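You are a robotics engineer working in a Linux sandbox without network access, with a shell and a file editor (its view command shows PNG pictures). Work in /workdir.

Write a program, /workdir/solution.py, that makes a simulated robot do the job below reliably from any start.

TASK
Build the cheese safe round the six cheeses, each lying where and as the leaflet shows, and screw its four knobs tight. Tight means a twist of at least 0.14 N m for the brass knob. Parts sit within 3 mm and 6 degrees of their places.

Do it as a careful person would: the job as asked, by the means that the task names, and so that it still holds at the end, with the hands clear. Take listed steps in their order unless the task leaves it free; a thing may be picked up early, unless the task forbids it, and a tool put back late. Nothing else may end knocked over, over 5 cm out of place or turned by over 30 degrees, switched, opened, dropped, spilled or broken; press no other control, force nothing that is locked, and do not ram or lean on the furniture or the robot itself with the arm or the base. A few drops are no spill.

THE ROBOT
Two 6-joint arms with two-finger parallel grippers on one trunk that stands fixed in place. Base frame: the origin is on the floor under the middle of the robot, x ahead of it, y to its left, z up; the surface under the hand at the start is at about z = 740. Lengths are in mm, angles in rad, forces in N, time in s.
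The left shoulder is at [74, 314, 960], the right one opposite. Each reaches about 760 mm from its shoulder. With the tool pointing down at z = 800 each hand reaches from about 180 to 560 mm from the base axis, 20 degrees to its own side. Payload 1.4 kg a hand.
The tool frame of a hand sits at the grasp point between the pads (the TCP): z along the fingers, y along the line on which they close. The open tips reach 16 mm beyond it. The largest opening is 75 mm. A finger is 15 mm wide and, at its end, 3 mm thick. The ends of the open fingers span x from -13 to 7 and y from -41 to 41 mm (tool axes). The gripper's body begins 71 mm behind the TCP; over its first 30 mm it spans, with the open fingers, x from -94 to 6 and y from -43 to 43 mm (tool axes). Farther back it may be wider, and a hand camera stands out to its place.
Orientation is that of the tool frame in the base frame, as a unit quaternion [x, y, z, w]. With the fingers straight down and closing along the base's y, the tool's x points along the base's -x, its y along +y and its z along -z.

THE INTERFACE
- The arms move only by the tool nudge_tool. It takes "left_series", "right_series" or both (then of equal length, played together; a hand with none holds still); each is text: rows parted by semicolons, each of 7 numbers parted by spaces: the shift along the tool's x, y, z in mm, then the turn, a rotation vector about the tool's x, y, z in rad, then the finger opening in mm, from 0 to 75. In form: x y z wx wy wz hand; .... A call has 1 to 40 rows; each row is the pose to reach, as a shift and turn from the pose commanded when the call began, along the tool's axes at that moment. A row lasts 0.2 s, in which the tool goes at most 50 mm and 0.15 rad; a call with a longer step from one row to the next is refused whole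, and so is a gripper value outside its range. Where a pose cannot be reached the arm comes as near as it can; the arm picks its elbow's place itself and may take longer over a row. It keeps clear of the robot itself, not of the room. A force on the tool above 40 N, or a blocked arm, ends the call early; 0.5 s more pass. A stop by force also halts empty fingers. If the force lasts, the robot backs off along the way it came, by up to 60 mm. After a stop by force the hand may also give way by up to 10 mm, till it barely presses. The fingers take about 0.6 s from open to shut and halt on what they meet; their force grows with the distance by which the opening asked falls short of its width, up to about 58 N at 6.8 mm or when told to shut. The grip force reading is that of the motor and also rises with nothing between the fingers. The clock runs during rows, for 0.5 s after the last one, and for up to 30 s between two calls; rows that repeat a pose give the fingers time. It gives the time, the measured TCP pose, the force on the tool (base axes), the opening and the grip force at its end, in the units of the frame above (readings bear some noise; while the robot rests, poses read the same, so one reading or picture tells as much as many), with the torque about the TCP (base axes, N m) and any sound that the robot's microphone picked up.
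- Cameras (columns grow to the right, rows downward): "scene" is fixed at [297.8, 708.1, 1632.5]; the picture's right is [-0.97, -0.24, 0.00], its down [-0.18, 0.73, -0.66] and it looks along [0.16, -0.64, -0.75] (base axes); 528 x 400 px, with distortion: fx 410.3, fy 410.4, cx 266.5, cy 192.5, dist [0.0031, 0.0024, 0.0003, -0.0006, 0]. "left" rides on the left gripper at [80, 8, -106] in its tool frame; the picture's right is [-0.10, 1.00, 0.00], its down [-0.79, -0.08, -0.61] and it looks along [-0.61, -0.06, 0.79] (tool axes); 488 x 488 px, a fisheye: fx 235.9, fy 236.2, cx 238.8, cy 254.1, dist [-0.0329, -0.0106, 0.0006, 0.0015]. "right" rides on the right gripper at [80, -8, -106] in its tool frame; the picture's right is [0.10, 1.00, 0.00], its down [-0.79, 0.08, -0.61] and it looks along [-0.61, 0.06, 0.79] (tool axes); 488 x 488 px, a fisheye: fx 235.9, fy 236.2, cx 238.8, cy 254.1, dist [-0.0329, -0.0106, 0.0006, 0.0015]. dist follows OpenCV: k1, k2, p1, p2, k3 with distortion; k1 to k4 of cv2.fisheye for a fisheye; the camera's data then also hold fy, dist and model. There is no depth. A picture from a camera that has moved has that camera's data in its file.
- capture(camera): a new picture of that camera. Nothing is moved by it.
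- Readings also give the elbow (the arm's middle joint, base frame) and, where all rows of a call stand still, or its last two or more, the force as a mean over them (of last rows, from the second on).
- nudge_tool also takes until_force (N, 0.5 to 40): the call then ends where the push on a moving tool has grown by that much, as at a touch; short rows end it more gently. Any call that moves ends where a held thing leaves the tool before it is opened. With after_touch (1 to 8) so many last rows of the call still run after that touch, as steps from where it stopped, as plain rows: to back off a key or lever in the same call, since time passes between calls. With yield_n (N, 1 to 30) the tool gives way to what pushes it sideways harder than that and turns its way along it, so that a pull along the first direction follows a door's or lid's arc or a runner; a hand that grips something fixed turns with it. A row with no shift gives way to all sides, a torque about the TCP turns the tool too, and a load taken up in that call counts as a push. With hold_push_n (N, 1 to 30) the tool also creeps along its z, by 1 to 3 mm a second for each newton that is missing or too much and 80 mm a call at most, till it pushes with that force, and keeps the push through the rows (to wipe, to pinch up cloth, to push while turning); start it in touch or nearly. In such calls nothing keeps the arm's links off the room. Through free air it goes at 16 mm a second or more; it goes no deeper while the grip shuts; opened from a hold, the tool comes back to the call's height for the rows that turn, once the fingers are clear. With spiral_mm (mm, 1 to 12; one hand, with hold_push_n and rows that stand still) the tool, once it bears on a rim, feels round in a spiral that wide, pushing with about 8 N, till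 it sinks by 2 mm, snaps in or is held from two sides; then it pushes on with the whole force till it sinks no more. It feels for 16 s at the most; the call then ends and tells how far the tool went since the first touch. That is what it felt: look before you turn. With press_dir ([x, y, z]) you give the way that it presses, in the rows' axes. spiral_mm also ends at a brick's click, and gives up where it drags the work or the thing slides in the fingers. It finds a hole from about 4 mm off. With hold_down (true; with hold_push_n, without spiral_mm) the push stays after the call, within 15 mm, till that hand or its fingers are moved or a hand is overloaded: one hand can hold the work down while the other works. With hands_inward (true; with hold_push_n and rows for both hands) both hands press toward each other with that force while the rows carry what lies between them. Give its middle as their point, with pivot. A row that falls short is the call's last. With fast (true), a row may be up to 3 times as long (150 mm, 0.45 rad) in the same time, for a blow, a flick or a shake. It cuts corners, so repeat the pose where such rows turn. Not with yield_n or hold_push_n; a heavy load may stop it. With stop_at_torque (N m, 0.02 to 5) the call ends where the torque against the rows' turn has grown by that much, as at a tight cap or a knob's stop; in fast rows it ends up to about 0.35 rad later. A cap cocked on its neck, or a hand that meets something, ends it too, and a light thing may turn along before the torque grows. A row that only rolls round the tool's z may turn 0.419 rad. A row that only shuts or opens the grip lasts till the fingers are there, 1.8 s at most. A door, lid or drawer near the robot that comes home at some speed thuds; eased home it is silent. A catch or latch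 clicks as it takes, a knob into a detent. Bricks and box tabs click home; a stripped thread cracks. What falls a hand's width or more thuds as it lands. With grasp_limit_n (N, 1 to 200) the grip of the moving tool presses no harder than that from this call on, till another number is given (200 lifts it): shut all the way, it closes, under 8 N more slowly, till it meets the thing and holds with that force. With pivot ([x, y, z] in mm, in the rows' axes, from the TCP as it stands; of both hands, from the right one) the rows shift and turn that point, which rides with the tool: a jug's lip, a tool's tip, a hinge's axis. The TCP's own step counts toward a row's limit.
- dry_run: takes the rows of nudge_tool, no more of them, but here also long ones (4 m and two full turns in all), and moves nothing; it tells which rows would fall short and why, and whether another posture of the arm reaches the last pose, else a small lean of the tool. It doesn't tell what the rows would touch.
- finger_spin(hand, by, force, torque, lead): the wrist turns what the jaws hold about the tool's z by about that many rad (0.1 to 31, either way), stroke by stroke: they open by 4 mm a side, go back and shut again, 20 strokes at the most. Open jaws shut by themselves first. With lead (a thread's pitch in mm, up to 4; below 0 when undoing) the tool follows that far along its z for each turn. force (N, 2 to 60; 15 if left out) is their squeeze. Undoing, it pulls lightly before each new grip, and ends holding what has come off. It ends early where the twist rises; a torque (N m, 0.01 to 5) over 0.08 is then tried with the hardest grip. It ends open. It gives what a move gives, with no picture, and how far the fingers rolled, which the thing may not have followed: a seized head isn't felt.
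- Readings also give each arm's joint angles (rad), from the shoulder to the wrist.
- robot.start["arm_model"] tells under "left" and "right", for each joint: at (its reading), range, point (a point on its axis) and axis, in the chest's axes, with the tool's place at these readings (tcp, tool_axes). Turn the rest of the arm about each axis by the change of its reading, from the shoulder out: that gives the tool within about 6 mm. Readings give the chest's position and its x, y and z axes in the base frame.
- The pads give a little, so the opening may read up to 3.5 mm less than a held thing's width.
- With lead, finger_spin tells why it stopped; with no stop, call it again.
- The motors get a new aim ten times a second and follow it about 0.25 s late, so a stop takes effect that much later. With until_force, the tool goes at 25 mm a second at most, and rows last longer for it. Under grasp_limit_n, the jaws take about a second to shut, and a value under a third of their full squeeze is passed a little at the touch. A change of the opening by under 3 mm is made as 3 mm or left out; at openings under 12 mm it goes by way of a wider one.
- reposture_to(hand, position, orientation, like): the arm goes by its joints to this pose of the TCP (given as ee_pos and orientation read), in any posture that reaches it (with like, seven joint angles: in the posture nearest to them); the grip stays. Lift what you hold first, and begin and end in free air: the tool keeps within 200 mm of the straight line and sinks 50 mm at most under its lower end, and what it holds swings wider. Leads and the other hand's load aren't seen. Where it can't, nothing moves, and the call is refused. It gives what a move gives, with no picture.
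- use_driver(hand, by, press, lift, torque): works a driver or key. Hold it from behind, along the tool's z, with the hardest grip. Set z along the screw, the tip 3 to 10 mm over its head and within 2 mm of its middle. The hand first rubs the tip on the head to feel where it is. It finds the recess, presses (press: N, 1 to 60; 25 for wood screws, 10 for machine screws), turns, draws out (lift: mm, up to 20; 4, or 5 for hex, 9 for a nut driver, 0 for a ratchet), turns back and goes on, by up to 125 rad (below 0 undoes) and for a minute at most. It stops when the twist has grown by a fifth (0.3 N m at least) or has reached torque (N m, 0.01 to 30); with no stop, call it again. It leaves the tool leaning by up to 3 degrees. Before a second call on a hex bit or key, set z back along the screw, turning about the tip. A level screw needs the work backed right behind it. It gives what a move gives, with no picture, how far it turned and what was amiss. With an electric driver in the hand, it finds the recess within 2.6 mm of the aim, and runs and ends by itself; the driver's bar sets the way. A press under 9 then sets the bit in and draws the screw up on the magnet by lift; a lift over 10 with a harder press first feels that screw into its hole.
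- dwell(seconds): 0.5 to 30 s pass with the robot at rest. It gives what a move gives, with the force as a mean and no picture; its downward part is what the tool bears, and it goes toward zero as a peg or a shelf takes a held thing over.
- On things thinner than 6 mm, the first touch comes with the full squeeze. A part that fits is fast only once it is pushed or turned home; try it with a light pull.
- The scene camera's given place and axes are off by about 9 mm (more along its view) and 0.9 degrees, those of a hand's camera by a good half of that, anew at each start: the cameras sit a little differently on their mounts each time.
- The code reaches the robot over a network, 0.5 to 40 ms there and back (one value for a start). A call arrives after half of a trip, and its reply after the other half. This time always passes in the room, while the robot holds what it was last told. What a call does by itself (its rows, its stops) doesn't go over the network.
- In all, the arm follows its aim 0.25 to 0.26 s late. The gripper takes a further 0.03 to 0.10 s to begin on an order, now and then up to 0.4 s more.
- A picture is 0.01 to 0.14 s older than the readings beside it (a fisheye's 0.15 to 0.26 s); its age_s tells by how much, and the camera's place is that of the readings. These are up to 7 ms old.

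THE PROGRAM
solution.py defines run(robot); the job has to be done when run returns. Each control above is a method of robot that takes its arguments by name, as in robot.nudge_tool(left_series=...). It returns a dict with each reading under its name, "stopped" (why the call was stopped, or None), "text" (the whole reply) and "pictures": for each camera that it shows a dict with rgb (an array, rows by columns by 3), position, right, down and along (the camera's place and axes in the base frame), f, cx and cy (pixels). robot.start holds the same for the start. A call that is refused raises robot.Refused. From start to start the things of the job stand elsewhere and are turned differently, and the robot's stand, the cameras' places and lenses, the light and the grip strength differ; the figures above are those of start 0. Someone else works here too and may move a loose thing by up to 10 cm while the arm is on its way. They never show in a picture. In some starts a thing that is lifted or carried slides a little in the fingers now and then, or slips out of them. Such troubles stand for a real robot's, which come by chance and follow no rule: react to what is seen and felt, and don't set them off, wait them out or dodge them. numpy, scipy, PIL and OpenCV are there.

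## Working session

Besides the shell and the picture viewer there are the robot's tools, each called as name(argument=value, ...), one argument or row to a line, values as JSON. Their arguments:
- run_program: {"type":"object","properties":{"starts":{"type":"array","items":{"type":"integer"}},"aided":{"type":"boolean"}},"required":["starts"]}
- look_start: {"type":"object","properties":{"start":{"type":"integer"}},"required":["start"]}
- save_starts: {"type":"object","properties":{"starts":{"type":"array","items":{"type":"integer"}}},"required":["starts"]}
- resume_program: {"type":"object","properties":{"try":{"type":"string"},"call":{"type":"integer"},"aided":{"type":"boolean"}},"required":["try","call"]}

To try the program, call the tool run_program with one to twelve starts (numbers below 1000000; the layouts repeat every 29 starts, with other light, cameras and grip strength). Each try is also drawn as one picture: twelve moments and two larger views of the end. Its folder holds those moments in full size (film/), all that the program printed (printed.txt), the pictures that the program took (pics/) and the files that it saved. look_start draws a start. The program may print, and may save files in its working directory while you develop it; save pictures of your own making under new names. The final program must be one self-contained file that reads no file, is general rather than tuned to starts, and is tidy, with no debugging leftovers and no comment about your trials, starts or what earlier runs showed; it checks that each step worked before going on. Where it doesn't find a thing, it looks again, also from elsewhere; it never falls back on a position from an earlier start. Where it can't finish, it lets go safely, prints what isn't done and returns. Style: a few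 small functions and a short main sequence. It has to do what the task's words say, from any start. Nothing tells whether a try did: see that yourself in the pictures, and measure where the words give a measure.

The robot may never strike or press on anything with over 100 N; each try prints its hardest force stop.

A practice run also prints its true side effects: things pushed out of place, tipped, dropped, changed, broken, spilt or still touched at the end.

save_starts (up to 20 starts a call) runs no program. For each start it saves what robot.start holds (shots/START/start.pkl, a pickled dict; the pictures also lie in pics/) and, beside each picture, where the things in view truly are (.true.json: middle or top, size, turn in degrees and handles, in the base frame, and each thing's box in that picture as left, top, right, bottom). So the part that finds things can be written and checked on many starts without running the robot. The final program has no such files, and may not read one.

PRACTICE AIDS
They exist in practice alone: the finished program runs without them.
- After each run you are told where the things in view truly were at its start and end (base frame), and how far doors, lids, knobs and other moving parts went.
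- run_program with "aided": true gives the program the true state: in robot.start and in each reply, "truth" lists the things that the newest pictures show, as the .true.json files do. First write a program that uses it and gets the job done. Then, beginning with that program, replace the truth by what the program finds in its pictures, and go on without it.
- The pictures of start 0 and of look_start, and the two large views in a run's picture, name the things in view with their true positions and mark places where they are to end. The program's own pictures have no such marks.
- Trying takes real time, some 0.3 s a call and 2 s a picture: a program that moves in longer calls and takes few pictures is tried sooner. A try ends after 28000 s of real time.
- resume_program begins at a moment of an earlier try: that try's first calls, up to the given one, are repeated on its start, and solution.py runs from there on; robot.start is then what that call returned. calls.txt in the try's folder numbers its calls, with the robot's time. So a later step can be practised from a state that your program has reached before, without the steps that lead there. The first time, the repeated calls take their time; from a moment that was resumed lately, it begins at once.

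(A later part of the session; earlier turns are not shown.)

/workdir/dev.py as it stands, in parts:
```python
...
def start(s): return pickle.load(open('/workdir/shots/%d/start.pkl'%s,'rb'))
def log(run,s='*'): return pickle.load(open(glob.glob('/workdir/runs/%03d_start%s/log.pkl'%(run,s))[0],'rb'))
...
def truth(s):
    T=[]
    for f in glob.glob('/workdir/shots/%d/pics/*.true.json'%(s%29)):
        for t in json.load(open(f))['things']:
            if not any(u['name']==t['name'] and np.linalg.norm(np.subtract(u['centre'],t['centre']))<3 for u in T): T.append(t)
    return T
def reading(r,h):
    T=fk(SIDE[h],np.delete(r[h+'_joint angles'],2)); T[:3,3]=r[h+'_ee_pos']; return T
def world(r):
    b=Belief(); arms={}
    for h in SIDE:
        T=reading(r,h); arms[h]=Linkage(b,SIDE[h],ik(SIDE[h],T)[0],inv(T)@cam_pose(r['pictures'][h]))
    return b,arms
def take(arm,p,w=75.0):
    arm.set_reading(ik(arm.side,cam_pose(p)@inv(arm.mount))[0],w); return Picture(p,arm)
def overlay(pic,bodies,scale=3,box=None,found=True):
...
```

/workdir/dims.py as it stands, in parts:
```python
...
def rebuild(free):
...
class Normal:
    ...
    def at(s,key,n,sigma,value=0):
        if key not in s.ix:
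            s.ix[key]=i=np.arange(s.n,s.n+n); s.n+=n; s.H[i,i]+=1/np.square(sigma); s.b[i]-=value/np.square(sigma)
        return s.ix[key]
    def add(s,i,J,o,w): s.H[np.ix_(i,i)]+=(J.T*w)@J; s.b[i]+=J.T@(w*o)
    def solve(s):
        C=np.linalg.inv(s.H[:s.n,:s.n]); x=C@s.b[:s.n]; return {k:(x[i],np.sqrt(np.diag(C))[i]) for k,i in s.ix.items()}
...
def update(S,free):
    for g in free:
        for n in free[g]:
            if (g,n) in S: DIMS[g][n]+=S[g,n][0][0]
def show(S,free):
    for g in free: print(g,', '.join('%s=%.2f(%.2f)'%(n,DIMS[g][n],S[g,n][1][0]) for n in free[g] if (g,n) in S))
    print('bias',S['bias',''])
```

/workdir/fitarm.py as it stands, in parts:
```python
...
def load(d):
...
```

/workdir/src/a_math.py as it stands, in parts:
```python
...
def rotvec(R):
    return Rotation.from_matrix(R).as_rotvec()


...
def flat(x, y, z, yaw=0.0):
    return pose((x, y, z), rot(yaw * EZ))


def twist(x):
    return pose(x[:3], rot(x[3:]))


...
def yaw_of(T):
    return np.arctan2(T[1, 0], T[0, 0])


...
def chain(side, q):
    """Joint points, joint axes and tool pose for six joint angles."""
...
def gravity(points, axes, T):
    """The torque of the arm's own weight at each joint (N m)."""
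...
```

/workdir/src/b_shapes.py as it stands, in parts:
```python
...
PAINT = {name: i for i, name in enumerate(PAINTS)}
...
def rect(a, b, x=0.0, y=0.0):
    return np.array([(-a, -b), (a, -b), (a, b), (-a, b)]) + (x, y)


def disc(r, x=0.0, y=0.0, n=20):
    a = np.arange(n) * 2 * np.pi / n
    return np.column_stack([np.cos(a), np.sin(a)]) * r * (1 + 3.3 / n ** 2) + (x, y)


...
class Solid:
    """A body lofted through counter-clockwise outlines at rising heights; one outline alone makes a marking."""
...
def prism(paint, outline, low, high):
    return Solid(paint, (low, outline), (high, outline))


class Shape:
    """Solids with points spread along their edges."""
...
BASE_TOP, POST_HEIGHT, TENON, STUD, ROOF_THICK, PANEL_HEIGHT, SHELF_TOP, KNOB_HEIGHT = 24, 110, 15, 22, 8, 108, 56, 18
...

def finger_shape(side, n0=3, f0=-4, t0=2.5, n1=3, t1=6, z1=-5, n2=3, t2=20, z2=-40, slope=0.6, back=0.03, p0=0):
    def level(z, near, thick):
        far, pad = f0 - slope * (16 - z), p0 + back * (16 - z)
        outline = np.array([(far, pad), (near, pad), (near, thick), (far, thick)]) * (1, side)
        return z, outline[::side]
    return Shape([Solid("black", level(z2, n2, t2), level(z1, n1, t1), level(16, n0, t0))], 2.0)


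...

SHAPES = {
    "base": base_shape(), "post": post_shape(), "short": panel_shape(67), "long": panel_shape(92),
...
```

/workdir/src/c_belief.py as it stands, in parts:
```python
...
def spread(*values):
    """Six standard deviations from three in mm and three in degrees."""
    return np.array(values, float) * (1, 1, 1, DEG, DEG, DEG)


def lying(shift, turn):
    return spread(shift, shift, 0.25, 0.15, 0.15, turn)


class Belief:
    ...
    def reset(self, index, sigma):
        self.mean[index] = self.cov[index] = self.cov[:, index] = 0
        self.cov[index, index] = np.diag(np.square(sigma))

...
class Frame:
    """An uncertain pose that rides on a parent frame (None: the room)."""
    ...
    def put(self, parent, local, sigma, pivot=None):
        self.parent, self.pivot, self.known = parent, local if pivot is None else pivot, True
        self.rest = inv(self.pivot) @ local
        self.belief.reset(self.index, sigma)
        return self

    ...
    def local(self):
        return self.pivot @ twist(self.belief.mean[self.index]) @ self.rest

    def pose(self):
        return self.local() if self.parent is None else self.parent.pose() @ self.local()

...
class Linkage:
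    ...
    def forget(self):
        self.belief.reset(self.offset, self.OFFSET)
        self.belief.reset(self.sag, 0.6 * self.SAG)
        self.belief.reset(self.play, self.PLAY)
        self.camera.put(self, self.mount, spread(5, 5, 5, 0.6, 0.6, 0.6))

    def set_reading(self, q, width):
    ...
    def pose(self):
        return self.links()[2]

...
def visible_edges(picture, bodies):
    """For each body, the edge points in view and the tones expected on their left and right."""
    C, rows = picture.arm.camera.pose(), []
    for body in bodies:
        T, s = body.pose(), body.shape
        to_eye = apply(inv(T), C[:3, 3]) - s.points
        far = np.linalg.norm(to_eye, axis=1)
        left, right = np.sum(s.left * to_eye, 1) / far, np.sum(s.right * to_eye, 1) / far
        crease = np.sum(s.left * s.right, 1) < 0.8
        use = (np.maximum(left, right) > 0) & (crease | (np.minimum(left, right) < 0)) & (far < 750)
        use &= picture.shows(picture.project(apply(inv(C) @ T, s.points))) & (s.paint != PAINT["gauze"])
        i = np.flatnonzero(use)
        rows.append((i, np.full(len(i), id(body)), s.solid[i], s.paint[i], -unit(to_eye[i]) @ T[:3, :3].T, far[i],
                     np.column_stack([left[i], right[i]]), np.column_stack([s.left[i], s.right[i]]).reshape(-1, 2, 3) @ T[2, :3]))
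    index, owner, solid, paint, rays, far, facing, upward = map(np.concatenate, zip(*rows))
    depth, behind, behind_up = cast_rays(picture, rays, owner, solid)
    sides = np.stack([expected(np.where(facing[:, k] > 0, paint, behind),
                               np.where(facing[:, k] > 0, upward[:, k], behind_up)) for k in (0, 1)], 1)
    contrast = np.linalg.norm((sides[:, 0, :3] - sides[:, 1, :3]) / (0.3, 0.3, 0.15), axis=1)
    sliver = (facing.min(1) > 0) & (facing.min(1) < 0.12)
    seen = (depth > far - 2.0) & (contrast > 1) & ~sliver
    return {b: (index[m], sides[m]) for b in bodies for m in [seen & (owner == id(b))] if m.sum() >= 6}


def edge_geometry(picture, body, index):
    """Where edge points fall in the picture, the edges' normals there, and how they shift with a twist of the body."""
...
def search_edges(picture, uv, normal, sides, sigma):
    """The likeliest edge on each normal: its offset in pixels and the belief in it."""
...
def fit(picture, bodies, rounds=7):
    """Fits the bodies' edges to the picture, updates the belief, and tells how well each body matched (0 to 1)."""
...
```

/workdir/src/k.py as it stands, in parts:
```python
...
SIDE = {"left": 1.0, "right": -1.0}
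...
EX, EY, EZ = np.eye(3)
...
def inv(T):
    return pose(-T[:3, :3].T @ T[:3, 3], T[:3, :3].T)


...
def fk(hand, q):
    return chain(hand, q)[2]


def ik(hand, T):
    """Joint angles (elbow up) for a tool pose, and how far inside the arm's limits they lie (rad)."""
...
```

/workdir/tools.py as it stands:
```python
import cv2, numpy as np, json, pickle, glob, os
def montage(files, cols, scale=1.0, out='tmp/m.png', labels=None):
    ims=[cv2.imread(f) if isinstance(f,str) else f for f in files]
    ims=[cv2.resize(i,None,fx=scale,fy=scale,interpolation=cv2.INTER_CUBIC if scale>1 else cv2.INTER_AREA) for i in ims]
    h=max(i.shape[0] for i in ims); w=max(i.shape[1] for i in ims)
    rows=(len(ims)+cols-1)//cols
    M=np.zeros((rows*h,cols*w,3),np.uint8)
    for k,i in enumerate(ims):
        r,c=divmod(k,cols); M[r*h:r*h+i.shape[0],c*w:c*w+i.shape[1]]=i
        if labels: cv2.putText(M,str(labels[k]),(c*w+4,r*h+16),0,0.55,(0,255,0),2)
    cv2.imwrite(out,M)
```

View /workdir/tmp/m.png

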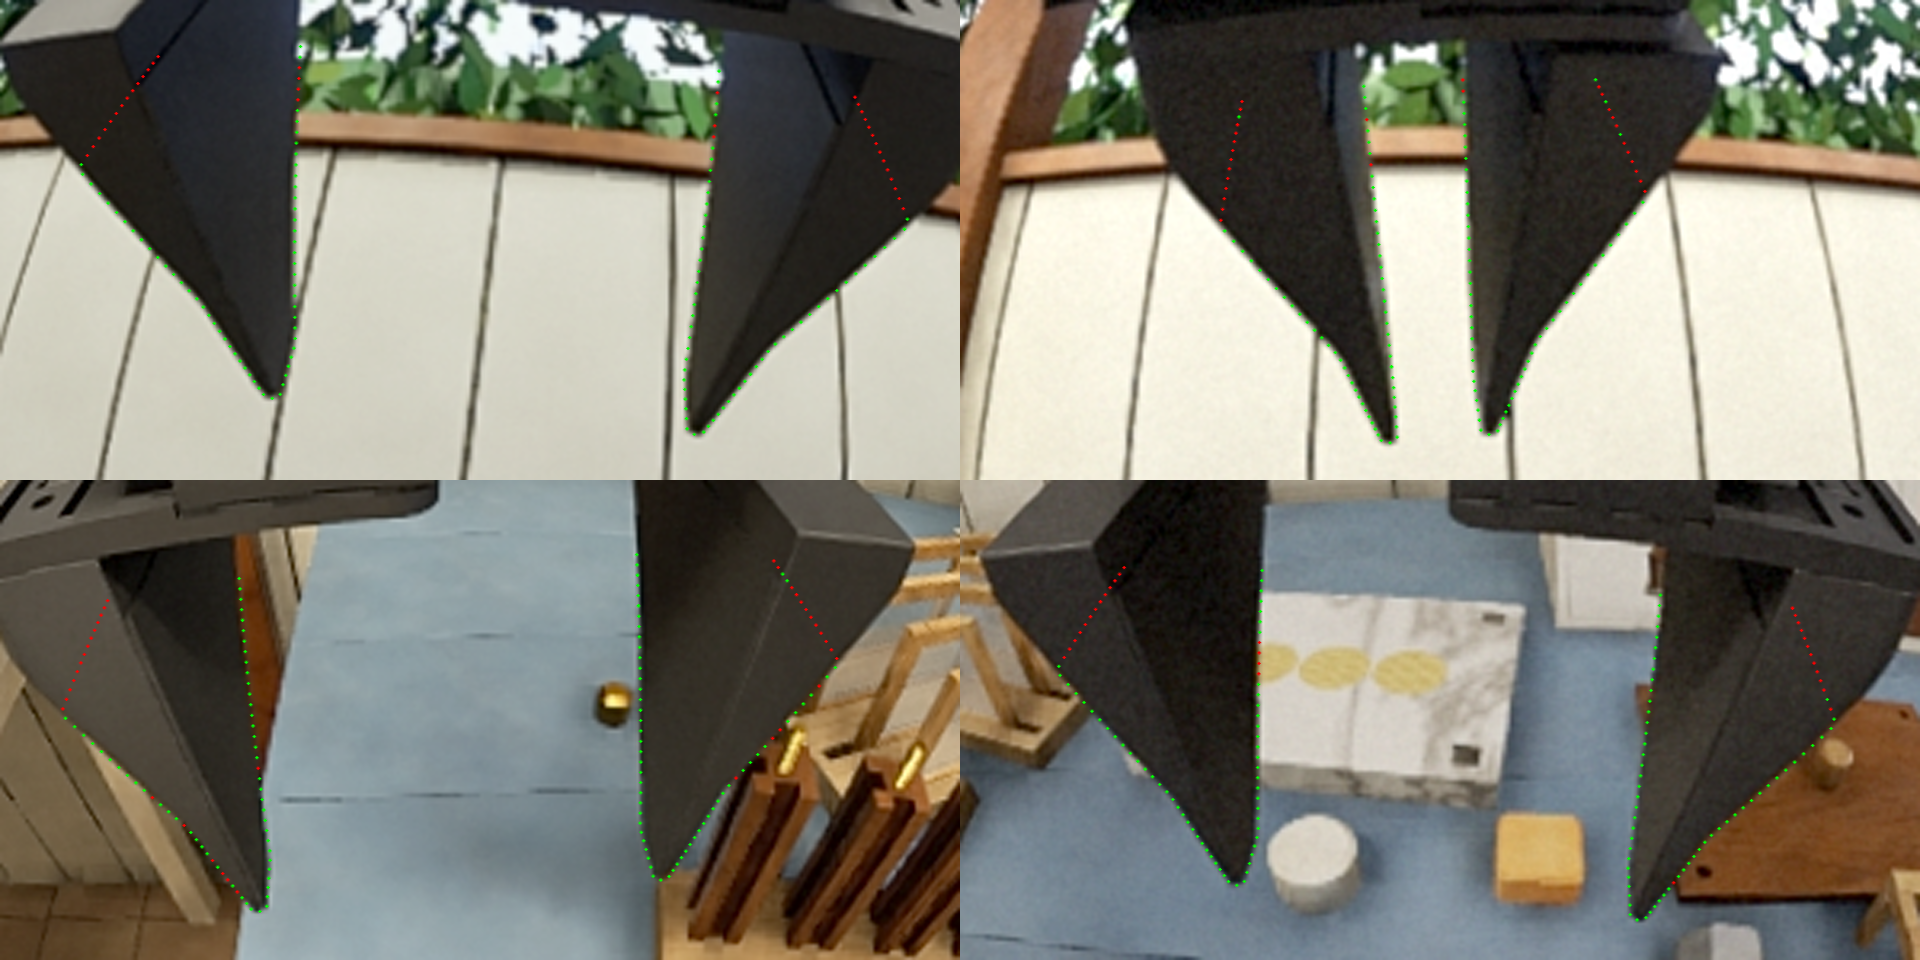

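```bash
cd /workdir; export OMP_NUM_THREADS=1; python - <<'E'
s=open('/workdir/src/b_shapes.py').read()
a=s.index('def finger_shape'); b=s.index('SHAPES = {')
s=s[:a]+'''def finger_shape(side, n0=6.0, f0=-6.9, t0=2.8, n1=6.25, t1=7.55, z1=-11.4, n2=6.45, t2=19.2, z2=-40, slope=0.84, back=0.03, p0=0.15):
    def level(z, near, thick):
        far, pad = f0 - slope * (16 - z), p0 + back * (16 - z)
        outline = np.array([(far, pad), (near, pad), (near, thick), (far, thick)]) * (1, side)
        return z, outline[::side]
    return Shape([Solid("black", level(z1, n1, t1), level(16, n0, t0)), Solid("black", level(z2, n2, t2), level(z1, n1, t1)),
                  Solid("vague", level(-69, 7, 25), level(-52, 7, 25), level(z2 + 1, n2, t2 - 0.5))], 2.0)


def palm_shape():
    return Shape([prism("vague", rect(51, 45, -44), -90, -63), prism("vague", disc(32, -44, n=10), -200, -90),
                  prism("vague", rect(15, 15, 95), -135, -110)], 10)


'''+s[b:]
s=s.replace('"gauze"','"vague"')
open('/workdir/src/b_shapes.py','w').write(s)
s=open('/workdir/src/c_belief.py').read()
s=s.replace('"gauze"','"vague"').replace('spread(5, 5, 5, 0.6, 0.6, 0.6)','spread(3.5, 3.5, 6, 0.4, 0.4, 0.4)')
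s=s.replace('''    seen = (depth > far - 2.0) & (contrast > 1) & ~sliver''','''    seen = (depth > far - 2.0) & (contrast > 1) & ~sliver & ((behind != PAINT["vague"]) | (depth > far + 10) | (facing.min(1) > 0))''')
open('/workdir/src/c_belief.py','w').write(s)
E
cat >> dev.py <<'E'
KIND={'short gauze panel':'short','marble base':'base','wooden roof':'roof','round white cheese':'white','log cheese':'log','slatted shelf':'shelf','heart cheese':'heart','long gauze panel':'long','grooved post':'post','pyramid cheese':'pyramid','round yellow cheese':'yellow','square cheese':'square'}
def true_pose(t):
    k=KIND[t['name']]; return flat(*t['centre'][:2],t['foot_top_z'][0]+(TENON if k=='post' else 0),t['yaw']*DEG)
def from_truth(b,T):
    for t in T:
        k=KIND[t['name']]; b.things.append(Frame(b,k).put(None,true_pose(t),lying(.6,.5) if k not in('post','short','long') else spread(.6,.6,1.5,.5,.5,.5)))
    for k,ns in (('post rack',('post',)),('panel rack',('short','long'))):
        P=[t.pose() for t in b.things if t.kind in ns]
        if len(P)==4: b.things.append(Frame(b,k).put(None,flat(*np.mean(P,0)[:2,3],TABLE,yaw_of(P[0])),lying(1,.6)))
def shots(L):
    last=L[0]
    for r in L:
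        if 'left_width' in r: last=r
        for h,p in r.get('pictures',{}).items():
            if h in SIDE: yield h,p,last
def retake(arms,h,p,last):
    for o in SIDE:
        if o!=h: arms[o].set_reading(ik(SIDE[o],reading(last,o))[0],last[o+'_width'])
    return take(arms[h],p,last[h+'_width'])
E
cat > z.py <<'E'
from dev import *
s=int(sys.argv[1]); L=log(12,s); b,arms=world(L[0]); from_truth(b,truth(s)); ims=[]
for k,(h,p,last) in enumerate(shots(L)):
    pic=retake(arms,h,p,last); t=time.time(); a=arms[h]
    if k<2: fit(pic,a.parts[:2]); continue
    T0=a.pose(); sc=fit(pic,b.things+a.parts[:2],12 if k<6 else 7); d=gap(T0,a.pose())
    if k<12 or k%6==0: print(k,h,'%.2f'%(time.time()-t),'%.1f %.2f'%(d[0],d[1]/DEG),' '.join('%s %.2f'%(x.kind[:4],v[0]) for x,v in sc.items()))
    if k in (2,3,20,50): ims.append(overlay(pic,b.things+a.parts[:2],2.1,(20,20,468,380)))
for h,a in arms.items(): print(h,b.mean[a.offset]/DEG,(a.SAG+b.mean[a.sag])/DEG,b.mean[a.camera.index]/spread(1,1,1,1,1,1))
for t in b.things: print(t.kind,b.mean[t.index]/spread(1,1,1,1,1,1))
montage(ims,2)
E
python z.py 8
```

```text
2 left 0.57 8.6 5.14 base 0.70 post 0.53 post 0.57 post 0.67 post 0.62 shor 0.88 shor 0.83 long 0.81 long 0.82 roof 0.62 whit 0.59 pyra 0.66 yell 0.69 log 0.49 post 0.73 pane 0.78 fing 0.81 fing 0.78
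3 left 0.41 2.3 0.80 base 0.77 post 0.60 post 0.56 post 0.56 post 0.59 shor 0.86 shor 0.88 long 0.84 long 0.84 shel 0.65 roof 0.71 whit 0.73 pyra 0.74 yell 0.76 hear 0.78 log 0.74 post 0.70 pane 0.80 fing 0.86 fing 0.79
4 left 0.39 1.2 0.48 base 0.74 post 0.56 post 0.54 post 0.55 post 0.61 shor 0.87 shor 0.85 long 0.86 long 0.87 shel 0.68 roof 0.74 whit 0.73 yell 0.76 hear 0.79 log 0.67 post 0.83 pane 0.74 fing 0.88 fing 0.88
5 left 0.38 3.4 0.55 base 0.71 post 0.62 post 0.51 shor 0.38 shor 0.55 long 0.64 long 0.59 shel 0.66 roof 0.67 whit 0.81 pyra 0.76 yell 0.78 hear 0.81 log 0.80 post 0.75 pane 0.59 fing 0.85 fing 0.84
6 left 0.27 2.4 0.13 base 0.77 post 0.52 post 0.50 shor 0.47 shor 0.57 long 0.62 long 0.61 shel 0.61 roof 0.68 whit 0.76 pyra 0.74 yell 0.76 hear 0.73 log 0.63 post 0.81 pane 0.63 fing 0.84 fing 0.87
7 left 0.20 3.3 0.34 base 0.80 shor 0.85 shor 0.84 long 0.87 long 0.86 shel 0.66 roof 0.78 whit 0.77 pyra 0.70 yell 0.76 hear 0.77 log 0.68 pane 0.68 fing 0.76 fing 0.74
8 left 0.23 1.8 0.21 base 0.62 post 0.49 post 0.65 post 0.57 post 0.70 shor 0.88 shor 0.90 long 0.85 long 0.87 shel 0.54 roof 0.67 whit 0.70 pyra 0.68 yell 0.77 hear 0.67 log 0.57 post 0.58 pane 0.79 fing 0.89 fing 0.86
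9 left 0.16 1.1 0.37 base 0.76 shor 0.84 shor 0.87 long 0.86 long 0.91 roof 0.60 pyra 0.57 pane 0.75 fing 0.78 fing 0.75
10 left 0.30 2.1 0.28 base 0.73 post 0.57 post 0.55 post 0.53 post 0.63 shor 0.88 shor 0.83 long 0.78 long 0.84 shel 0.65 roof 0.73 whit 0.70 pyra 0.77 yell 0.79 hear 0.78 log 0.73 post 0.80 pane 0.76 fing 0.88 fing 0.79
11 left 0.18 1.1 0.29 base 0.68 post 0.63 post 0.52 post 0.56 post 0.58 shor 0.87 shor 0.87 long 0.84 long 0.86 post 0.73 pane 0.75 fing 0.80 fing 0.87
12 left 0.16 1.4 0.24 base 0.68 post 0.69 post 0.55 post 0.59 post 0.62 shor 0.87 shor 0.87 long 0.75 long 0.81 post 0.82 pane 0.75 fing 0.73 fing 0.82
18 left 0.20 1.6 0.17 base 0.75 post 0.52 post 0.48 post 0.56 shor 0.83 shor 0.87 long 0.88 long 0.90 shel 0.58 roof 0.53 whit 0.78 pyra 0.70 yell 0.70 hear 0.52 log 0.70 post 0.26 pane 0.79 fing 0.79 fing 0.73
24 left 0.19 1.5 0.26 base 0.70 post 0.54 post 0.51 post 0.55 post 0.57 shor 0.82 shor 0.74 long 0.81 long 0.79 log 0.72 post 0.85 pane 0.67 fing 0.77 fing 0.90
30 left 0.23 0.1 0.06 base 0.75 post 0.63 post 0.48 post 0.48 shor 0.86 shor 0.87 long 0.87 long 0.88 shel 0.67 roof 0.75 whit 0.74 pyra 0.72 yell 0.76 hear 0.62 log 0.70 post 0.78 pane 0.80 fing 0.89 fing 0.86
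36 right 0.09 0.3 0.32 base 0.79 long 0.77 roof 0.77 pane 0.70 fing 0.81 fing 0.77
42 right 0.19 0.3 0.22 base 0.84 shor 0.88 shor 0.90 long 0.87 long 0.87 shel 0.76 roof 0.78 whit 0.81 pyra 0.71 yell 0.81 hear 0.78 pane 0.74 fing 0.70 fing 0.71
48 right 0.22 0.9 0.27 base 0.78 post 0.53 post 0.64 shor 0.82 shor 0.83 long 0.83 long 0.87 whit 0.73 pyra 0.70 yell 0.78 log 0.57 post 0.52 pane 0.76 fing 0.77 fing 0.86
54 right 0.21 1.0 0.09 base 0.77 post 0.30 post 0.29 post 0.39 post 0.54 shor 0.73 roof 0.78 whit 0.66 pyra 0.57 yell 0.64 log 0.74 post 0.61 pane 0.73 fing 0.86 fing 0.77
left [-0.69 -0.15 -1.29  0.63 -0.67  4.77] [0.   0.07 0.01 0.64 0.52 0.3 ] [-1.85  1.04  7.91 -0.14  0.13  0.1 ]
right [-0.14 -0.72 -0.63 -0.33  0.33 -0.48] [0.   0.09 0.07 0.31 0.9  0.3 ] [-0.91 -2.14  8.69  0.28  0.48 -0.3 ]
base [ 1.28  1.92 -1.57 -0.51  0.14 -0.42]
post [-0.38 -1.9   1.89  0.45 -0.33 -0.04]
post [-0.2  -2.07  1.71  0.33 -0.15 -0.01]
post [-0.51 -2.01  1.47  0.29 -0.31  0.22]
post [-1.07 -1.45  1.1   0.56 -0.26 -0.07]
short [ 0.06  1.88 -0.68 -0.47  0.11 -0.07]
short [-0.54  1.57 -1.3  -0.75  0.06 -0.1 ]
long [ 0.37  1.94 -1.95 -0.79  0.   -0.14]
long [ 0.02  1.98 -2.22 -0.77 -0.05 -0.22]
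shelf [ 1.47  0.2  -0.57 -0.42  0.19 -0.22]
roof [ 2.03  0.12 -0.9  -0.45  0.21 -0.2 ]
white [-1.69  0.35  0.14  0.95 -0.33  0.09]
pyramid [ 0.41  2.41  0.61  0.51 -0.11 -0.81]
yellow [ 1.99 -0.54  0.52 -0.72  0.22 -0.09]
heart [ 2.52 -0.17  0.64 -0.4  -0.12  0.42]
log [ 0.28  1.58  0.39 -0.16  0.06  0.33]
post rack [-0.46  1.59  0.87  0.02 -0.18  0.23]
panel rack [ 0.19  1.59 -0.93 -0.35  0.15 -0.05]
```

View /workdir/tmp/m.png

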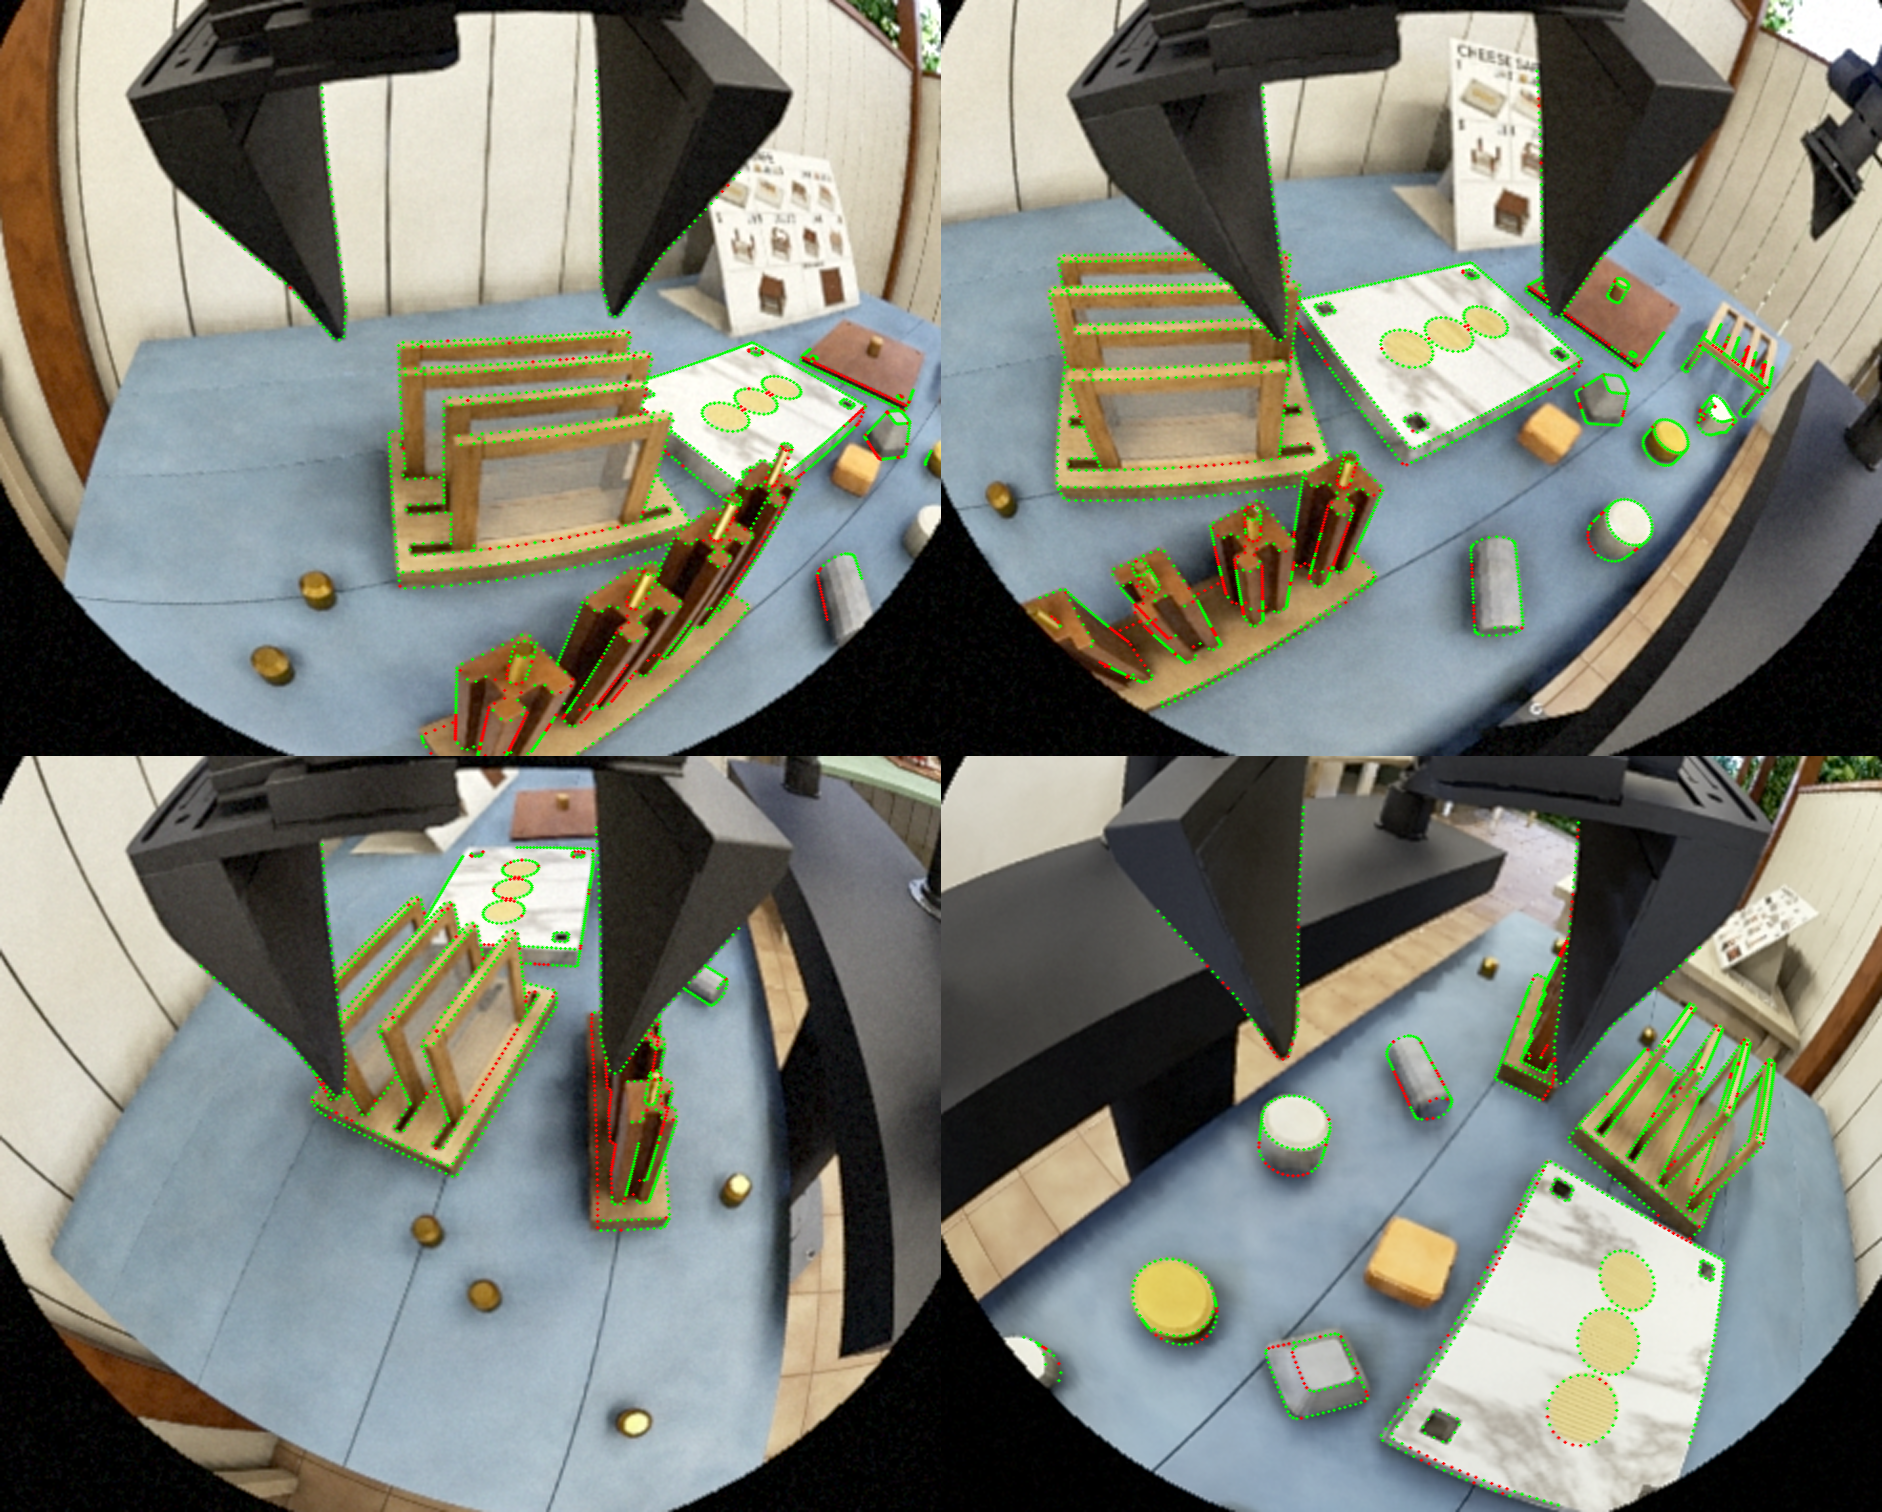

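```bash
cd /workdir; export OMP_NUM_THREADS=1; cat >> dims.py <<'E'
class Fixed:
    """stand-in camera with own pose"""
    def __init__(s,T): s.T=T
    def pose(s): return s.T
def ad(T):
    R=T[:3,:3]; return np.block([[R,np.cross(T[:3,3],R.T).T],[0*R,R]])
def lens_rows(pic,body,index,N,key):
    uv,normal,J=edge_geometry(pic,body,index); d=uv-pic.centre; r2=np.sum((d/pic.focal)**2,1); dn=np.sum(d*normal,1)
    return N.at(key,4,np.array([.01,3,3,.01])*N.use_lens+1e-7),np.column_stack([dn,normal,dn*r2])
def batch(sets,free,its=4,use_lens=1,use_bias=1,maxfar=420):
    """sets: list of (belief, [(pic, C)]) ; things get re-fitted"""
    lens={}
    for it in range(its):
        D=rebuild(free); N=Normal(); N.use_bias=use_bias; N.use_lens=use_lens; st={}
        for si,(b,views) in enumerate(sets):
            for vi,v in enumerate(views):
                pic,C=v; arm=pic.arm
                for a,(q,w) in zip(b.arms,pic.readings): a.q,a.width=q,w; a.load=gravity(*chain(a.side,q)); a.parts[0].pivot=pose(w/2*EY); a.parts[1].pivot=pose(-w/2*EY)
                cam=arm.camera; arm.camera=Fixed(C)
                for p in arm.parts: p.parent=Fixed(C@inv(cam.local()))
                ci=N.at(('c',si,vi),6,spread(5,5,5,1,1,1))
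                for t,(i,sd) in visible_edges(pic,[t for t in b.things if t.known]).items():
                    if np.linalg.norm(t.pose()[:3,3]-C[:3,3])>maxfar and t.kind not in('base',): continue
                    ti=N.at(('t',si,id(t)),6,t.sig,b.mean[t.index]); 
                    uv,normal,J=edge_geometry(pic,t,i); sig=max(.7,1.5-.4*it); o,w=search_edges(pic,uv,normal,sd,np.full(len(i),sig))
                    li,lJ=lens_rows(pic,t,i,N,('l',si,arm.side))
                    ii=[ci,ti,li]; JJ=[-J@ad(C),J@ad(t.pose()),lJ]; g=J[:,:3]@t.pose()[:3,:3]
                    for key,d in D.get(t.kind,{}).items(): ii.append(N.at(key,1,1.0)); JJ.append(np.sum(g*d[i],1)[:,None])
                    ii.append(N.at(('bias',''),1,.3)); JJ.append(np.tanh((sd[:,0,0]-sd[:,1,0])/.5)[:,None]*use_bias)
                    N.add(np.concatenate(ii),np.hstack(JJ),o,w*.2/(.6*sig)**2); st.setdefault(t.kind,[]).append((w.mean(),np.sqrt((o*o*w).sum()/(w.sum()+1e-9))))
                arm.camera=cam
                for p in arm.parts: p.parent=arm
        S=N.solve(); update(S,free)
        for si,(b,views) in enumerate(sets):
            for t in b.things:
                if ('t',si,id(t)) in S: b.mean[t.index]+=S['t',si,id(t)][0]
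            for vi,v in enumerate(views):
                v[1]=v[1]@twist(S['c',si,vi][0]); k=('l',si,v[0].arm.side)
                if k in S: x=S[k][0]; v[0].focal=v[0].focal*(1+x[0]); v[0].centre=v[0].centre+x[1:3]; v[0].dist=v[0].dist+(x[3],0,0,0)
        for k in S:
            if k[0]=='l': lens[k]=lens.get(k,0)+S[k][0]*(100,1,1,100)
        print(it,' '.join('%s %.2f/%.2f'%(k,*np.mean(v,0)) for k,v in st.items()))
    show(S,free); print(lens); return S
E
cat > z.py <<'E'
from dims import *
sets=[]
for run,s in ((12,8),(12,17),(12,19),(6,4)):
    L=log(run,s); b,arms=world(L[0]); from_truth(b,truth(s)); V=[]
    for t in b.things: t.sig=np.sqrt(np.diag(b.cov)[t.index])*np.array([1,1,.3,.3,.3,1])
    for k,(h,p,last) in enumerate(shots(L)):
        if run==6 and k==17:
            for t in b.things:
                if 'post' in t.kind: t.known=False
        if run==6 and 17<=k<=20: continue
        pic=retake(arms,h,p,last); a=arms[h]
        if k<2: fit(pic,a.parts[:2]); continue
        if run==6: b.reset(a.play,a.PLAY*6)
        T=[t for t in b.things if t.known]; sc=fit(pic,T+a.parts[:2],10)
        m=np.mean([v[0] for x,v in sc.items() if x in T] or [0])
        if m>.58 and (run==6 or k%2): V.append([pic,a.camera.pose()])
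    print(s,len(V))
    if run==6:
        import copy
        for t in b.things: t.known=True
        b2=[v for v in V[15:]]; V=V[:15]; sets.append((b,V))
        continue
    sets.append((b,V))
free={'base':'socket mat pitch cx cy'.split(),'post':'half groove floor height stud tip'.split(),'panel':'bar thick stile'.split(),'shelf':'slat thick rail drop leg'.split(),
'roof':'thick hole handle top cx cy'.split(),'white':'r bevel drop'.split(),'yellow':'r bevel drop'.split(),'pyramid':'half r top'.split(),'heart':'half long'.split(),'log':'r half'.split(),
'post rack':'half half_y top'.split(),'panel rack':'half half_y top slot wide'.split()}
S=batch(sets,free,5)
pickle.dump([[(v[0].arm.side,v[0].readings,v[0].arm.mount,v[1]) for v in V] for b,V in sets],open('tmp/cams.pkl','wb'))
for b,V in sets[:2]:
  for t in b.things: print(t.kind,b.mean[t.index]/spread(1,1,1,1,1,1))
E
time python z.py
```

```text
8 29
17 23
19 29Traceback (most recent call last):
  File "/workdir/z.py", line 4, in <module>
    L=log(run,s); b,arms=world(L[0]); from_truth(b,truth(s)); V=[]
                         ~~~~~^^^^^^
  File "/workdir/dev.py", line 19, in world
    T=reading(r,h); arms[h]=Linkage(b,SIDE[h],ik(SIDE[h],T)[0],inv(T)@cam_pose(r['pictures'][h]))
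                                                                               ~~~~~~~~~~~~~^^^
KeyError: 'left'

real	0m46.262s
user	0m45.002s
sys	0m0.534s
```

```bash
cd /workdir; export OMP_NUM_THREADS=1; python - <<'E'
s=open('z.py').read()
s=s.replace("L=log(run,s); b,arms","L=log(run,s); L=L if run!=6 else [start(4)]+L; b,arms")
open('z.py','w').write(s)
E
time python z.py
```

```text
8 29
17 23
19 29
4 33
0 base 0.76/0.55 post 0.58/0.85 short 0.79/0.59 log 0.70/0.85 post rack 0.62/0.68 panel rack 0.75/0.50 white 0.68/0.67 long 0.83/0.45 pyramid 0.67/0.92 yellow 0.71/0.58 roof 0.72/0.58 shelf 0.68/0.80 heart 0.66/0.71
1 base 0.77/0.39 post 0.59/0.64 short 0.81/0.45 log 0.73/0.63 post rack 0.62/0.46 panel rack 0.77/0.38 white 0.69/0.55 long 0.85/0.38 pyramid 0.69/0.74 yellow 0.72/0.48 roof 0.74/0.39 shelf 0.71/0.42 heart 0.67/0.53
2 base 0.76/0.35 post 0.56/0.50 short 0.81/0.41 log 0.72/0.51 post rack 0.61/0.36 panel rack 0.77/0.36 white 0.66/0.45 pyramid 0.65/0.61 yellow 0.71/0.40 long 0.84/0.36 roof 0.75/0.33 shelf 0.70/0.36 heart 0.66/0.42
3 base 0.76/0.34 post 0.56/0.48 short 0.81/0.40 log 0.72/0.51 post rack 0.61/0.35 panel rack 0.77/0.36 white 0.67/0.43 pyramid 0.65/0.60 yellow 0.71/0.37 long 0.84/0.35 roof 0.75/0.32 shelf 0.71/0.36 heart 0.66/0.41
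4 base 0.76/0.34 post 0.56/0.48 short 0.80/0.41 log 0.72/0.51 post rack 0.61/0.35 panel rack 0.77/0.36 white 0.67/0.43 pyramid 0.65/0.60 yellow 0.71/0.37 long 0.85/0.35 roof 0.75/0.32 shelf 0.71/0.36 heart 0.66/0.41
base socket=8.62(0.04), mat=24.77(0.03), pitch=52.34(0.05), cx=100.09(0.05), cy=75.09(0.05)
post half=12.91(0.01), groove=4.77(0.03), floor=7.01(0.05), height=110.36(0.12), stud=3.02(0.02), tip=21.47(0.07)
panel bar=12.45(0.13), thick=3.80(0.02), stile=14.93(0.06)
shelf slat=6.77(0.02), thick=12.45(0.21), rail=9.59(0.08), drop=11.40(0.24), leg=10.36(0.11)
roof thick=10.48(0.14), hole=4.38(0.07), handle=11.51(0.07), top=36.17(0.20), cx=99.96(0.10), cy=75.06(0.10)
white r=22.98(0.04), bevel=3.70(0.32), drop=4.32(0.16)
yellow r=22.91(0.04), bevel=4.42(0.50), drop=4.71(0.16)
pyramid half=23.72(0.04), r=2.96(0.21), top=11.89(0.05)
heart half=24.66(0.07), long=45.05(0.14)
log r=15.12(0.04), half=35.72(0.07)
post rack half=100.12(0.08), half_y=25.42(0.06), top=22.13(0.16)
panel rack half=103.29(0.06), half_y=75.72(0.06), top=19.78(0.11), slot=94.64(0.13), wide=5.10(0.04)
bias (array([0.21]), array([0.01]))
{('l', 0, 1.0): array([ 0.13,  1.01,  1.15, -0.05]), ('l', 0, -1.0): array([ 0.12,  0.75,  0.16, -0.08]), ('l', 1, 1.0): array([ 0.02,  1.32,  0.99, -0.08]), ('l', 1, -1.0): array([ 0.25,  2.25,  1.21, -0.06]), ('l', 2, 1.0): array([ 0.05,  0.84,  0.88, -0.03]), ('l', 2, -1.0): array([ 0.17,  1.53,  0.36, -0.1 ]), ('l', 3, -1.0): array([ 0.14,  1.21, -0.04, -0.19]), ('l', 3, 1.0): array([ 0.09,  0.31,  0.49, -0.03])}
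base [ 0.1   0.66 -0.12  0.02  0.09 -0.37]
post [ 0.55 -0.04  0.11  0.07  0.03  0.59]
post [ 0.96 -0.29  0.26 -0.09  0.08  0.02]
post [ 0.34 -0.19  0.16 -0.1   0.08 -0.15]
post [-0.03  0.16  0.14  0.05  0.05  0.43]
short [-0.33  0.59 -0.18  0.37  0.01 -0.07]
short [-0.86 -0.02  0.02  0.09  0.01 -0.03]
long [-0.17  0.26 -0.2   0.01  0.03  0.03]
long [-0.41  0.21 -0.04 -0.03  0.02  0.02]
shelf [ 0.65 -0.66 -0.01  0.01 -0.   -0.24]
roof [ 0.85 -0.28 -0.01 -0.01  0.   -0.02]
white [ 0.22  0.02  0.05  0.01 -0.    0.05]
pyramid [-0.04  0.33  0.13  0.06 -0.01 -0.51]
yellow [ 0.36 -0.38  0.01 -0.    0.    0.01]
heart [ 1.1  -0.51 -0.01 -0.    0.   -0.05]
log [ 0.27 -0.27 -0.06  0.   -0.   -0.14]
post rack [ 0.42  2.68 -0.    0.01 -0.    0.22]
panel rack [-0.35 -0.31  0.03  0.02 -0.   -0.06]
base [-0.03  0.18 -0.04  0.06 -0.01 -0.28]
post [ 0.06 -0.25 -0.04 -0.15  0.06  0.13]
post [ 0.02 -0.13 -0.16  0.01  0.07  0.08]
post [ 0.16 -0.06 -0.02  0.    0.05 -0.  ]
post [ 0.01 -0.32 -0.16 -0.03  0.01  0.11]
short [-0.07 -0.06 -0.3  -0.04 -0.01 -0.14]
short [-0.56 -0.13  0.08  0.01 -0.05 -0.13]
long [ 0.18  0.07  0.05  0.01  0.02 -0.02]
long [-1.81  0.61 -0.72  0.06 -0.18 -0.37]
shelf [ 0.18 -0.56 -0.08  0.   -0.03  0.28]
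roof [ 0.37 -0.15 -0.01 -0.05 -0.02 -0.02]
white [ 0.07  0.35  0.02 -0.   -0.    0.06]
pyramid [ 0.4  -0.88  0.12 -0.02 -0.04  0.25]
yellow [-0.31  0.16  0.06  0.   -0.    0.01]
heart [ 0.31  0.27 -0.04 -0.    0.   -0.24]
log [-0.84  1.   -2.34 -0.02 -0.02 -0.52]
post rack [-0.12  2.44 -0.02  0.    0.    0.12]
panel rack [-0.57 -0.2   0.01  0.01 -0.   -0.13]
real	1m14.846s
user	1m13.090s
sys	0m0.646s
```

```bash
cd /workdir; export OMP_NUM_THREADS=1; cat > fit4.py <<'E'
from dev import *
from scipy.optimize import least_squares
sets=pickle.load(open('tmp/cams.pkl','rb'))[:3]
for V in sets:
  for side in (1,-1):
    v=[(r[0 if side>0 else 1][0],M,C) for s,r,M,C in V if s==side]
    tau=[gravity(*chain(side,q)) for q,_,_ in v]
    for mode in ('','b','s','bs'):
        def res(x):
            o=[]
            for (q,M,C),t in zip(v,tau):
                B=pose((60,300*side,920))@twist(x[18:24])@pose((-60,-300*side,-920)) if 'b' in mode else np.eye(4)
                D=inv(B@fk(side,q+x[:6]+x[6:12]*t+(x[24:30]*np.tanh(t/.05) if 's' in mode else 0))@M@twist(x[12:18]))@C; o.append(np.r_[D[:3,3],rotvec(D[:3,:3])*300])
            return np.r_[np.ravel(o),.5*x/np.r_[[.03]*6,[.01]*6,[6]*3,[.01]*3,[3]*3,[.02]*3,[.01]*6]]
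        s=least_squares(res,np.zeros(30),x_scale='jac',loss='soft_l1',max_nfev=8); e=s.fun[:6*len(v)].reshape(-1,6); x=s.x
        print(side,'%2s'%mode,len(v),np.median(abs(e[:,:3]),0)*1.48,np.median(abs(e[:,3:]),0)*1.48/300/DEG,'off',x[:6]/DEG,'sag',x[7:11]/DEG,'cam',x[12:15],*(('B',x[18:21],x[21:23]/DEG) if 'b' in mode else ()),*(('S',x[25:]/DEG) if 's' in mode else ()))
E
python fit4.py
```

```text
1    14 [1.56 1.2  0.79] [0.26 0.15 0.26] off [-0.21 -1.43  0.96 -1.23 -0.34  3.88] sag [ 0.08  0.08 -0.    0.19] cam [-3.33  2.36  3.9 ]
1  b 14 [0.75 0.43 0.53] [0.1  0.16 0.16] off [-0.17  0.24 -0.09 -0.63 -0.7   2.77] sag [ 0.04 -0.02  0.21  0.7 ] cam [-6.14  2.21  5.94] B [-3.63  3.16 -0.56] [ 0.01 -0.68]
1  s 14 [2.04 1.34 1.09] [0.28 0.19 0.19] off [-0.29 -0.17  0.12 -0.51 -0.27  2.75] sag [-0.01  0.02 -0.04  0.17] cam [-7.07  0.46  3.96] S [-0.17  0.11 -0.09  0.    1.02]
1 bs 14 [2.28 1.47 2.01] [0.32 0.21 0.24] off [-0.08 -0.01 -0.   -0.4  -0.2   2.9 ] sag [ 0.    0.   -0.32 -0.16] cam [-5.6   0.57  2.62] B [-1.4   0.49 -0.77] [-0.11 -0.09] S [-0.01 -0.   -0.19 -0.06  0.95]
-1    15 [1.06 0.97 0.72] [0.07 0.1  0.06] off [ 0.44 -1.89  1.24 -1.91  0.68 -0.3 ] sag [0.09 0.13 0.25 0.49] cam [-0.62 -0.19  5.88]
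-1  b 15 [0.3  0.33 0.34] [0.07 0.09 0.04] off [ 0.11 -0.38  0.4  -1.46  0.63 -0.6 ] sag [0.05 0.01 0.34 0.82] cam [-0.02 -0.73  6.46] B [-3.84 -0.36 -0.81] [ 0.03 -0.37]
-1  s 15 [1.38 0.84 0.45] [0.08 0.11 0.07] off [ 0.4  -1.41  1.44 -1.83  0.67 -0.54] sag [ 0.1  -0.04  0.42  0.15] cam [ 0.08 -0.45  5.46] S [-0.38  0.44 -0.12  0.06 -0.22]
-1 bs 15 [0.34 0.3  0.31] [0.08 0.06 0.05] off [ 0.11 -0.28  0.36 -1.44  0.6  -0.68] sag [ 0.05 -0.01  0.35  0.42] cam [ 0.13 -0.69  6.35] B [-3.84 -0.28 -0.73] [ 0.05 -0.38] S [-0.09  0.13 -0.04  0.06 -0.23]
1    10 [0.51 1.02 0.71] [0.37 0.18 0.21] off [ 0.49  0.03 -0.02  0.1   1.17  0.27] sag [ 0.   -0.    0.12  0.66] cam [ -3.06  -0.65 -13.6 ]
1  b 10 [0.19 0.48 0.33] [0.23 0.16 0.21] off [0.24 0.06 0.03 0.09 1.17 0.16] sag [-0.01  0.01 -0.01  0.53] cam [ -1.47  -1.06 -14.05] B [-0.18 -1.21  0.2 ] [ 0.37 -0.14]
1  s 10 [0.44 1.06 0.67] [0.36 0.19 0.21] off [ 0.47  0.02 -0.02  0.1   1.16  0.34] sag [-0.   -0.    0.05  0.37] cam [ -2.9   -0.65 -13.59] S [ 0.02 -0.02  0.02  0.05 -0.47]
1 bs 10 [0.21 0.48 0.31] [0.25 0.17 0.2 ] off [0.23 0.04 0.02 0.08 1.14 0.2 ] sag [-0.01  0.   -0.1   0.3 ] cam [ -1.38  -1.03 -14.01] B [-0.24 -1.21  0.21] [ 0.36 -0.16] S [ 0.04  0.02  0.04  0.04 -0.35]
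-1    13 [1.18 1.01 0.43] [0.1  0.32 0.18] off [ 0.71 -0.81  0.84 -0.42  2.17  3.42] sag [ 0.09 -0.13  0.86 -1.02] cam [-0.87 -0.   -2.12]
-1  b 13 [0.39 0.56 0.36] [0.18 0.1  0.06] off [ 0.27  1.35 -0.3  -0.57  1.71  2.76] sag [0.02 0.01 0.53 1.14] cam [ 0.45  0.67 -0.54] B [-2.8  -1.97  1.24] [-0.05 -1.3 ]
-1  s 13 [1.33 0.75 0.37] [0.17 0.23 0.19] off [ 0.83 -0.7   0.37 -0.53  2.51  2.2 ] sag [ 0.13 -0.05  0.51 -0.61] cam [ 1.66  0.42 -1.75] S [-0.44  0.24  0.17  0.19  0.69]
-1 bs 13 [0.42 0.62 0.36] [0.17 0.08 0.08] off [ 0.28  0.92 -0.24 -0.54  1.7   2.78] sag [0.02 0.02 0.46 0.28] cam [ 0.38  0.73 -0.66] B [-3.03 -2.03  1.35] [-0.04 -1.23] S [ 0.42 -0.1  -0.08  0.06  0.44]
1    14 [0.84 1.64 0.69] [0.22 0.16 0.23] off [-0.97  0.61 -0.54  1.47 -1.37  0.26] sag [ 0.02 -0.07  0.48 -1.39] cam [-4.45 -2.69  3.4 ]
1  b 14 [0.56 0.45 0.49] [0.14 0.1  0.13] off [-0.25  0.18  0.29  0.99 -1.7   0.58] sag [0.07 0.04 0.66 0.54] cam [-5.16 -2.42  3.26] B [6.14 2.76 0.8 ] [ 0.07 -0.81]
1  s 14 [0.69 1.45 0.58] [0.16 0.15 0.23] off [-1.02  0.65 -1.15  1.63 -1.4   0.38] sag [ 0.01  0.05 -0.46 -0.11] cam [-4.27 -3.28  3.86] S [ 0.06 -0.12  0.3   0.01  0.28]
1 bs 14 [0.46 0.55 0.22] [0.07 0.07 0.09] off [-0.35  0.17  0.13  1.47 -1.58  0.87] sag [ 0.06 -0.05  0.53  0.19] cam [-4.52 -2.65  3.33] B [ 5.83  2.5  -1.24] [ 0.06 -0.75] S [0.02 0.   0.04 0.07 0.58]
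-1    15 [1.49 0.8  0.99] [0.07 0.16 0.15] off [ 0.08  0.75 -0.26  0.57  0.15 -1.42] sag [ 0.02 -0.03  0.25  0.35] cam [-2.22  1.5   6.83]
-1  b 15 [0.59 0.29 0.52] [0.07 0.1  0.1 ] off [-0.04 -0.07  0.02  0.86  0.01 -1.69] sag [0.04 0.02 0.11 0.9 ] cam [-1.71 -0.75  6.76] B [3.86 2.53 0.27] [-0.19  0.02]
-1  s 15 [1.58 0.82 0.88] [0.05 0.14 0.13] off [ 0.08  0.69 -1.01  1.05  0.15 -2.6 ] sag [ 0.01  0.14 -0.01  0.1 ] cam [0.33 0.3  7.67] S [ 0.32 -0.49  0.05  0.1   0.24]
-1 bs 15 [0.62 0.38 0.53] [0.07 0.11 0.08] off [-0.05 -0.07 -0.07  1.    0.03 -1.9 ] sag [0.04 0.02 0.2  0.35] cam [-1.29 -0.94  6.93] B [ 3.91  2.65 -0.19] [-0.19  0.03] S [-0.05 -0.05  0.01  0.07  0.32]
```

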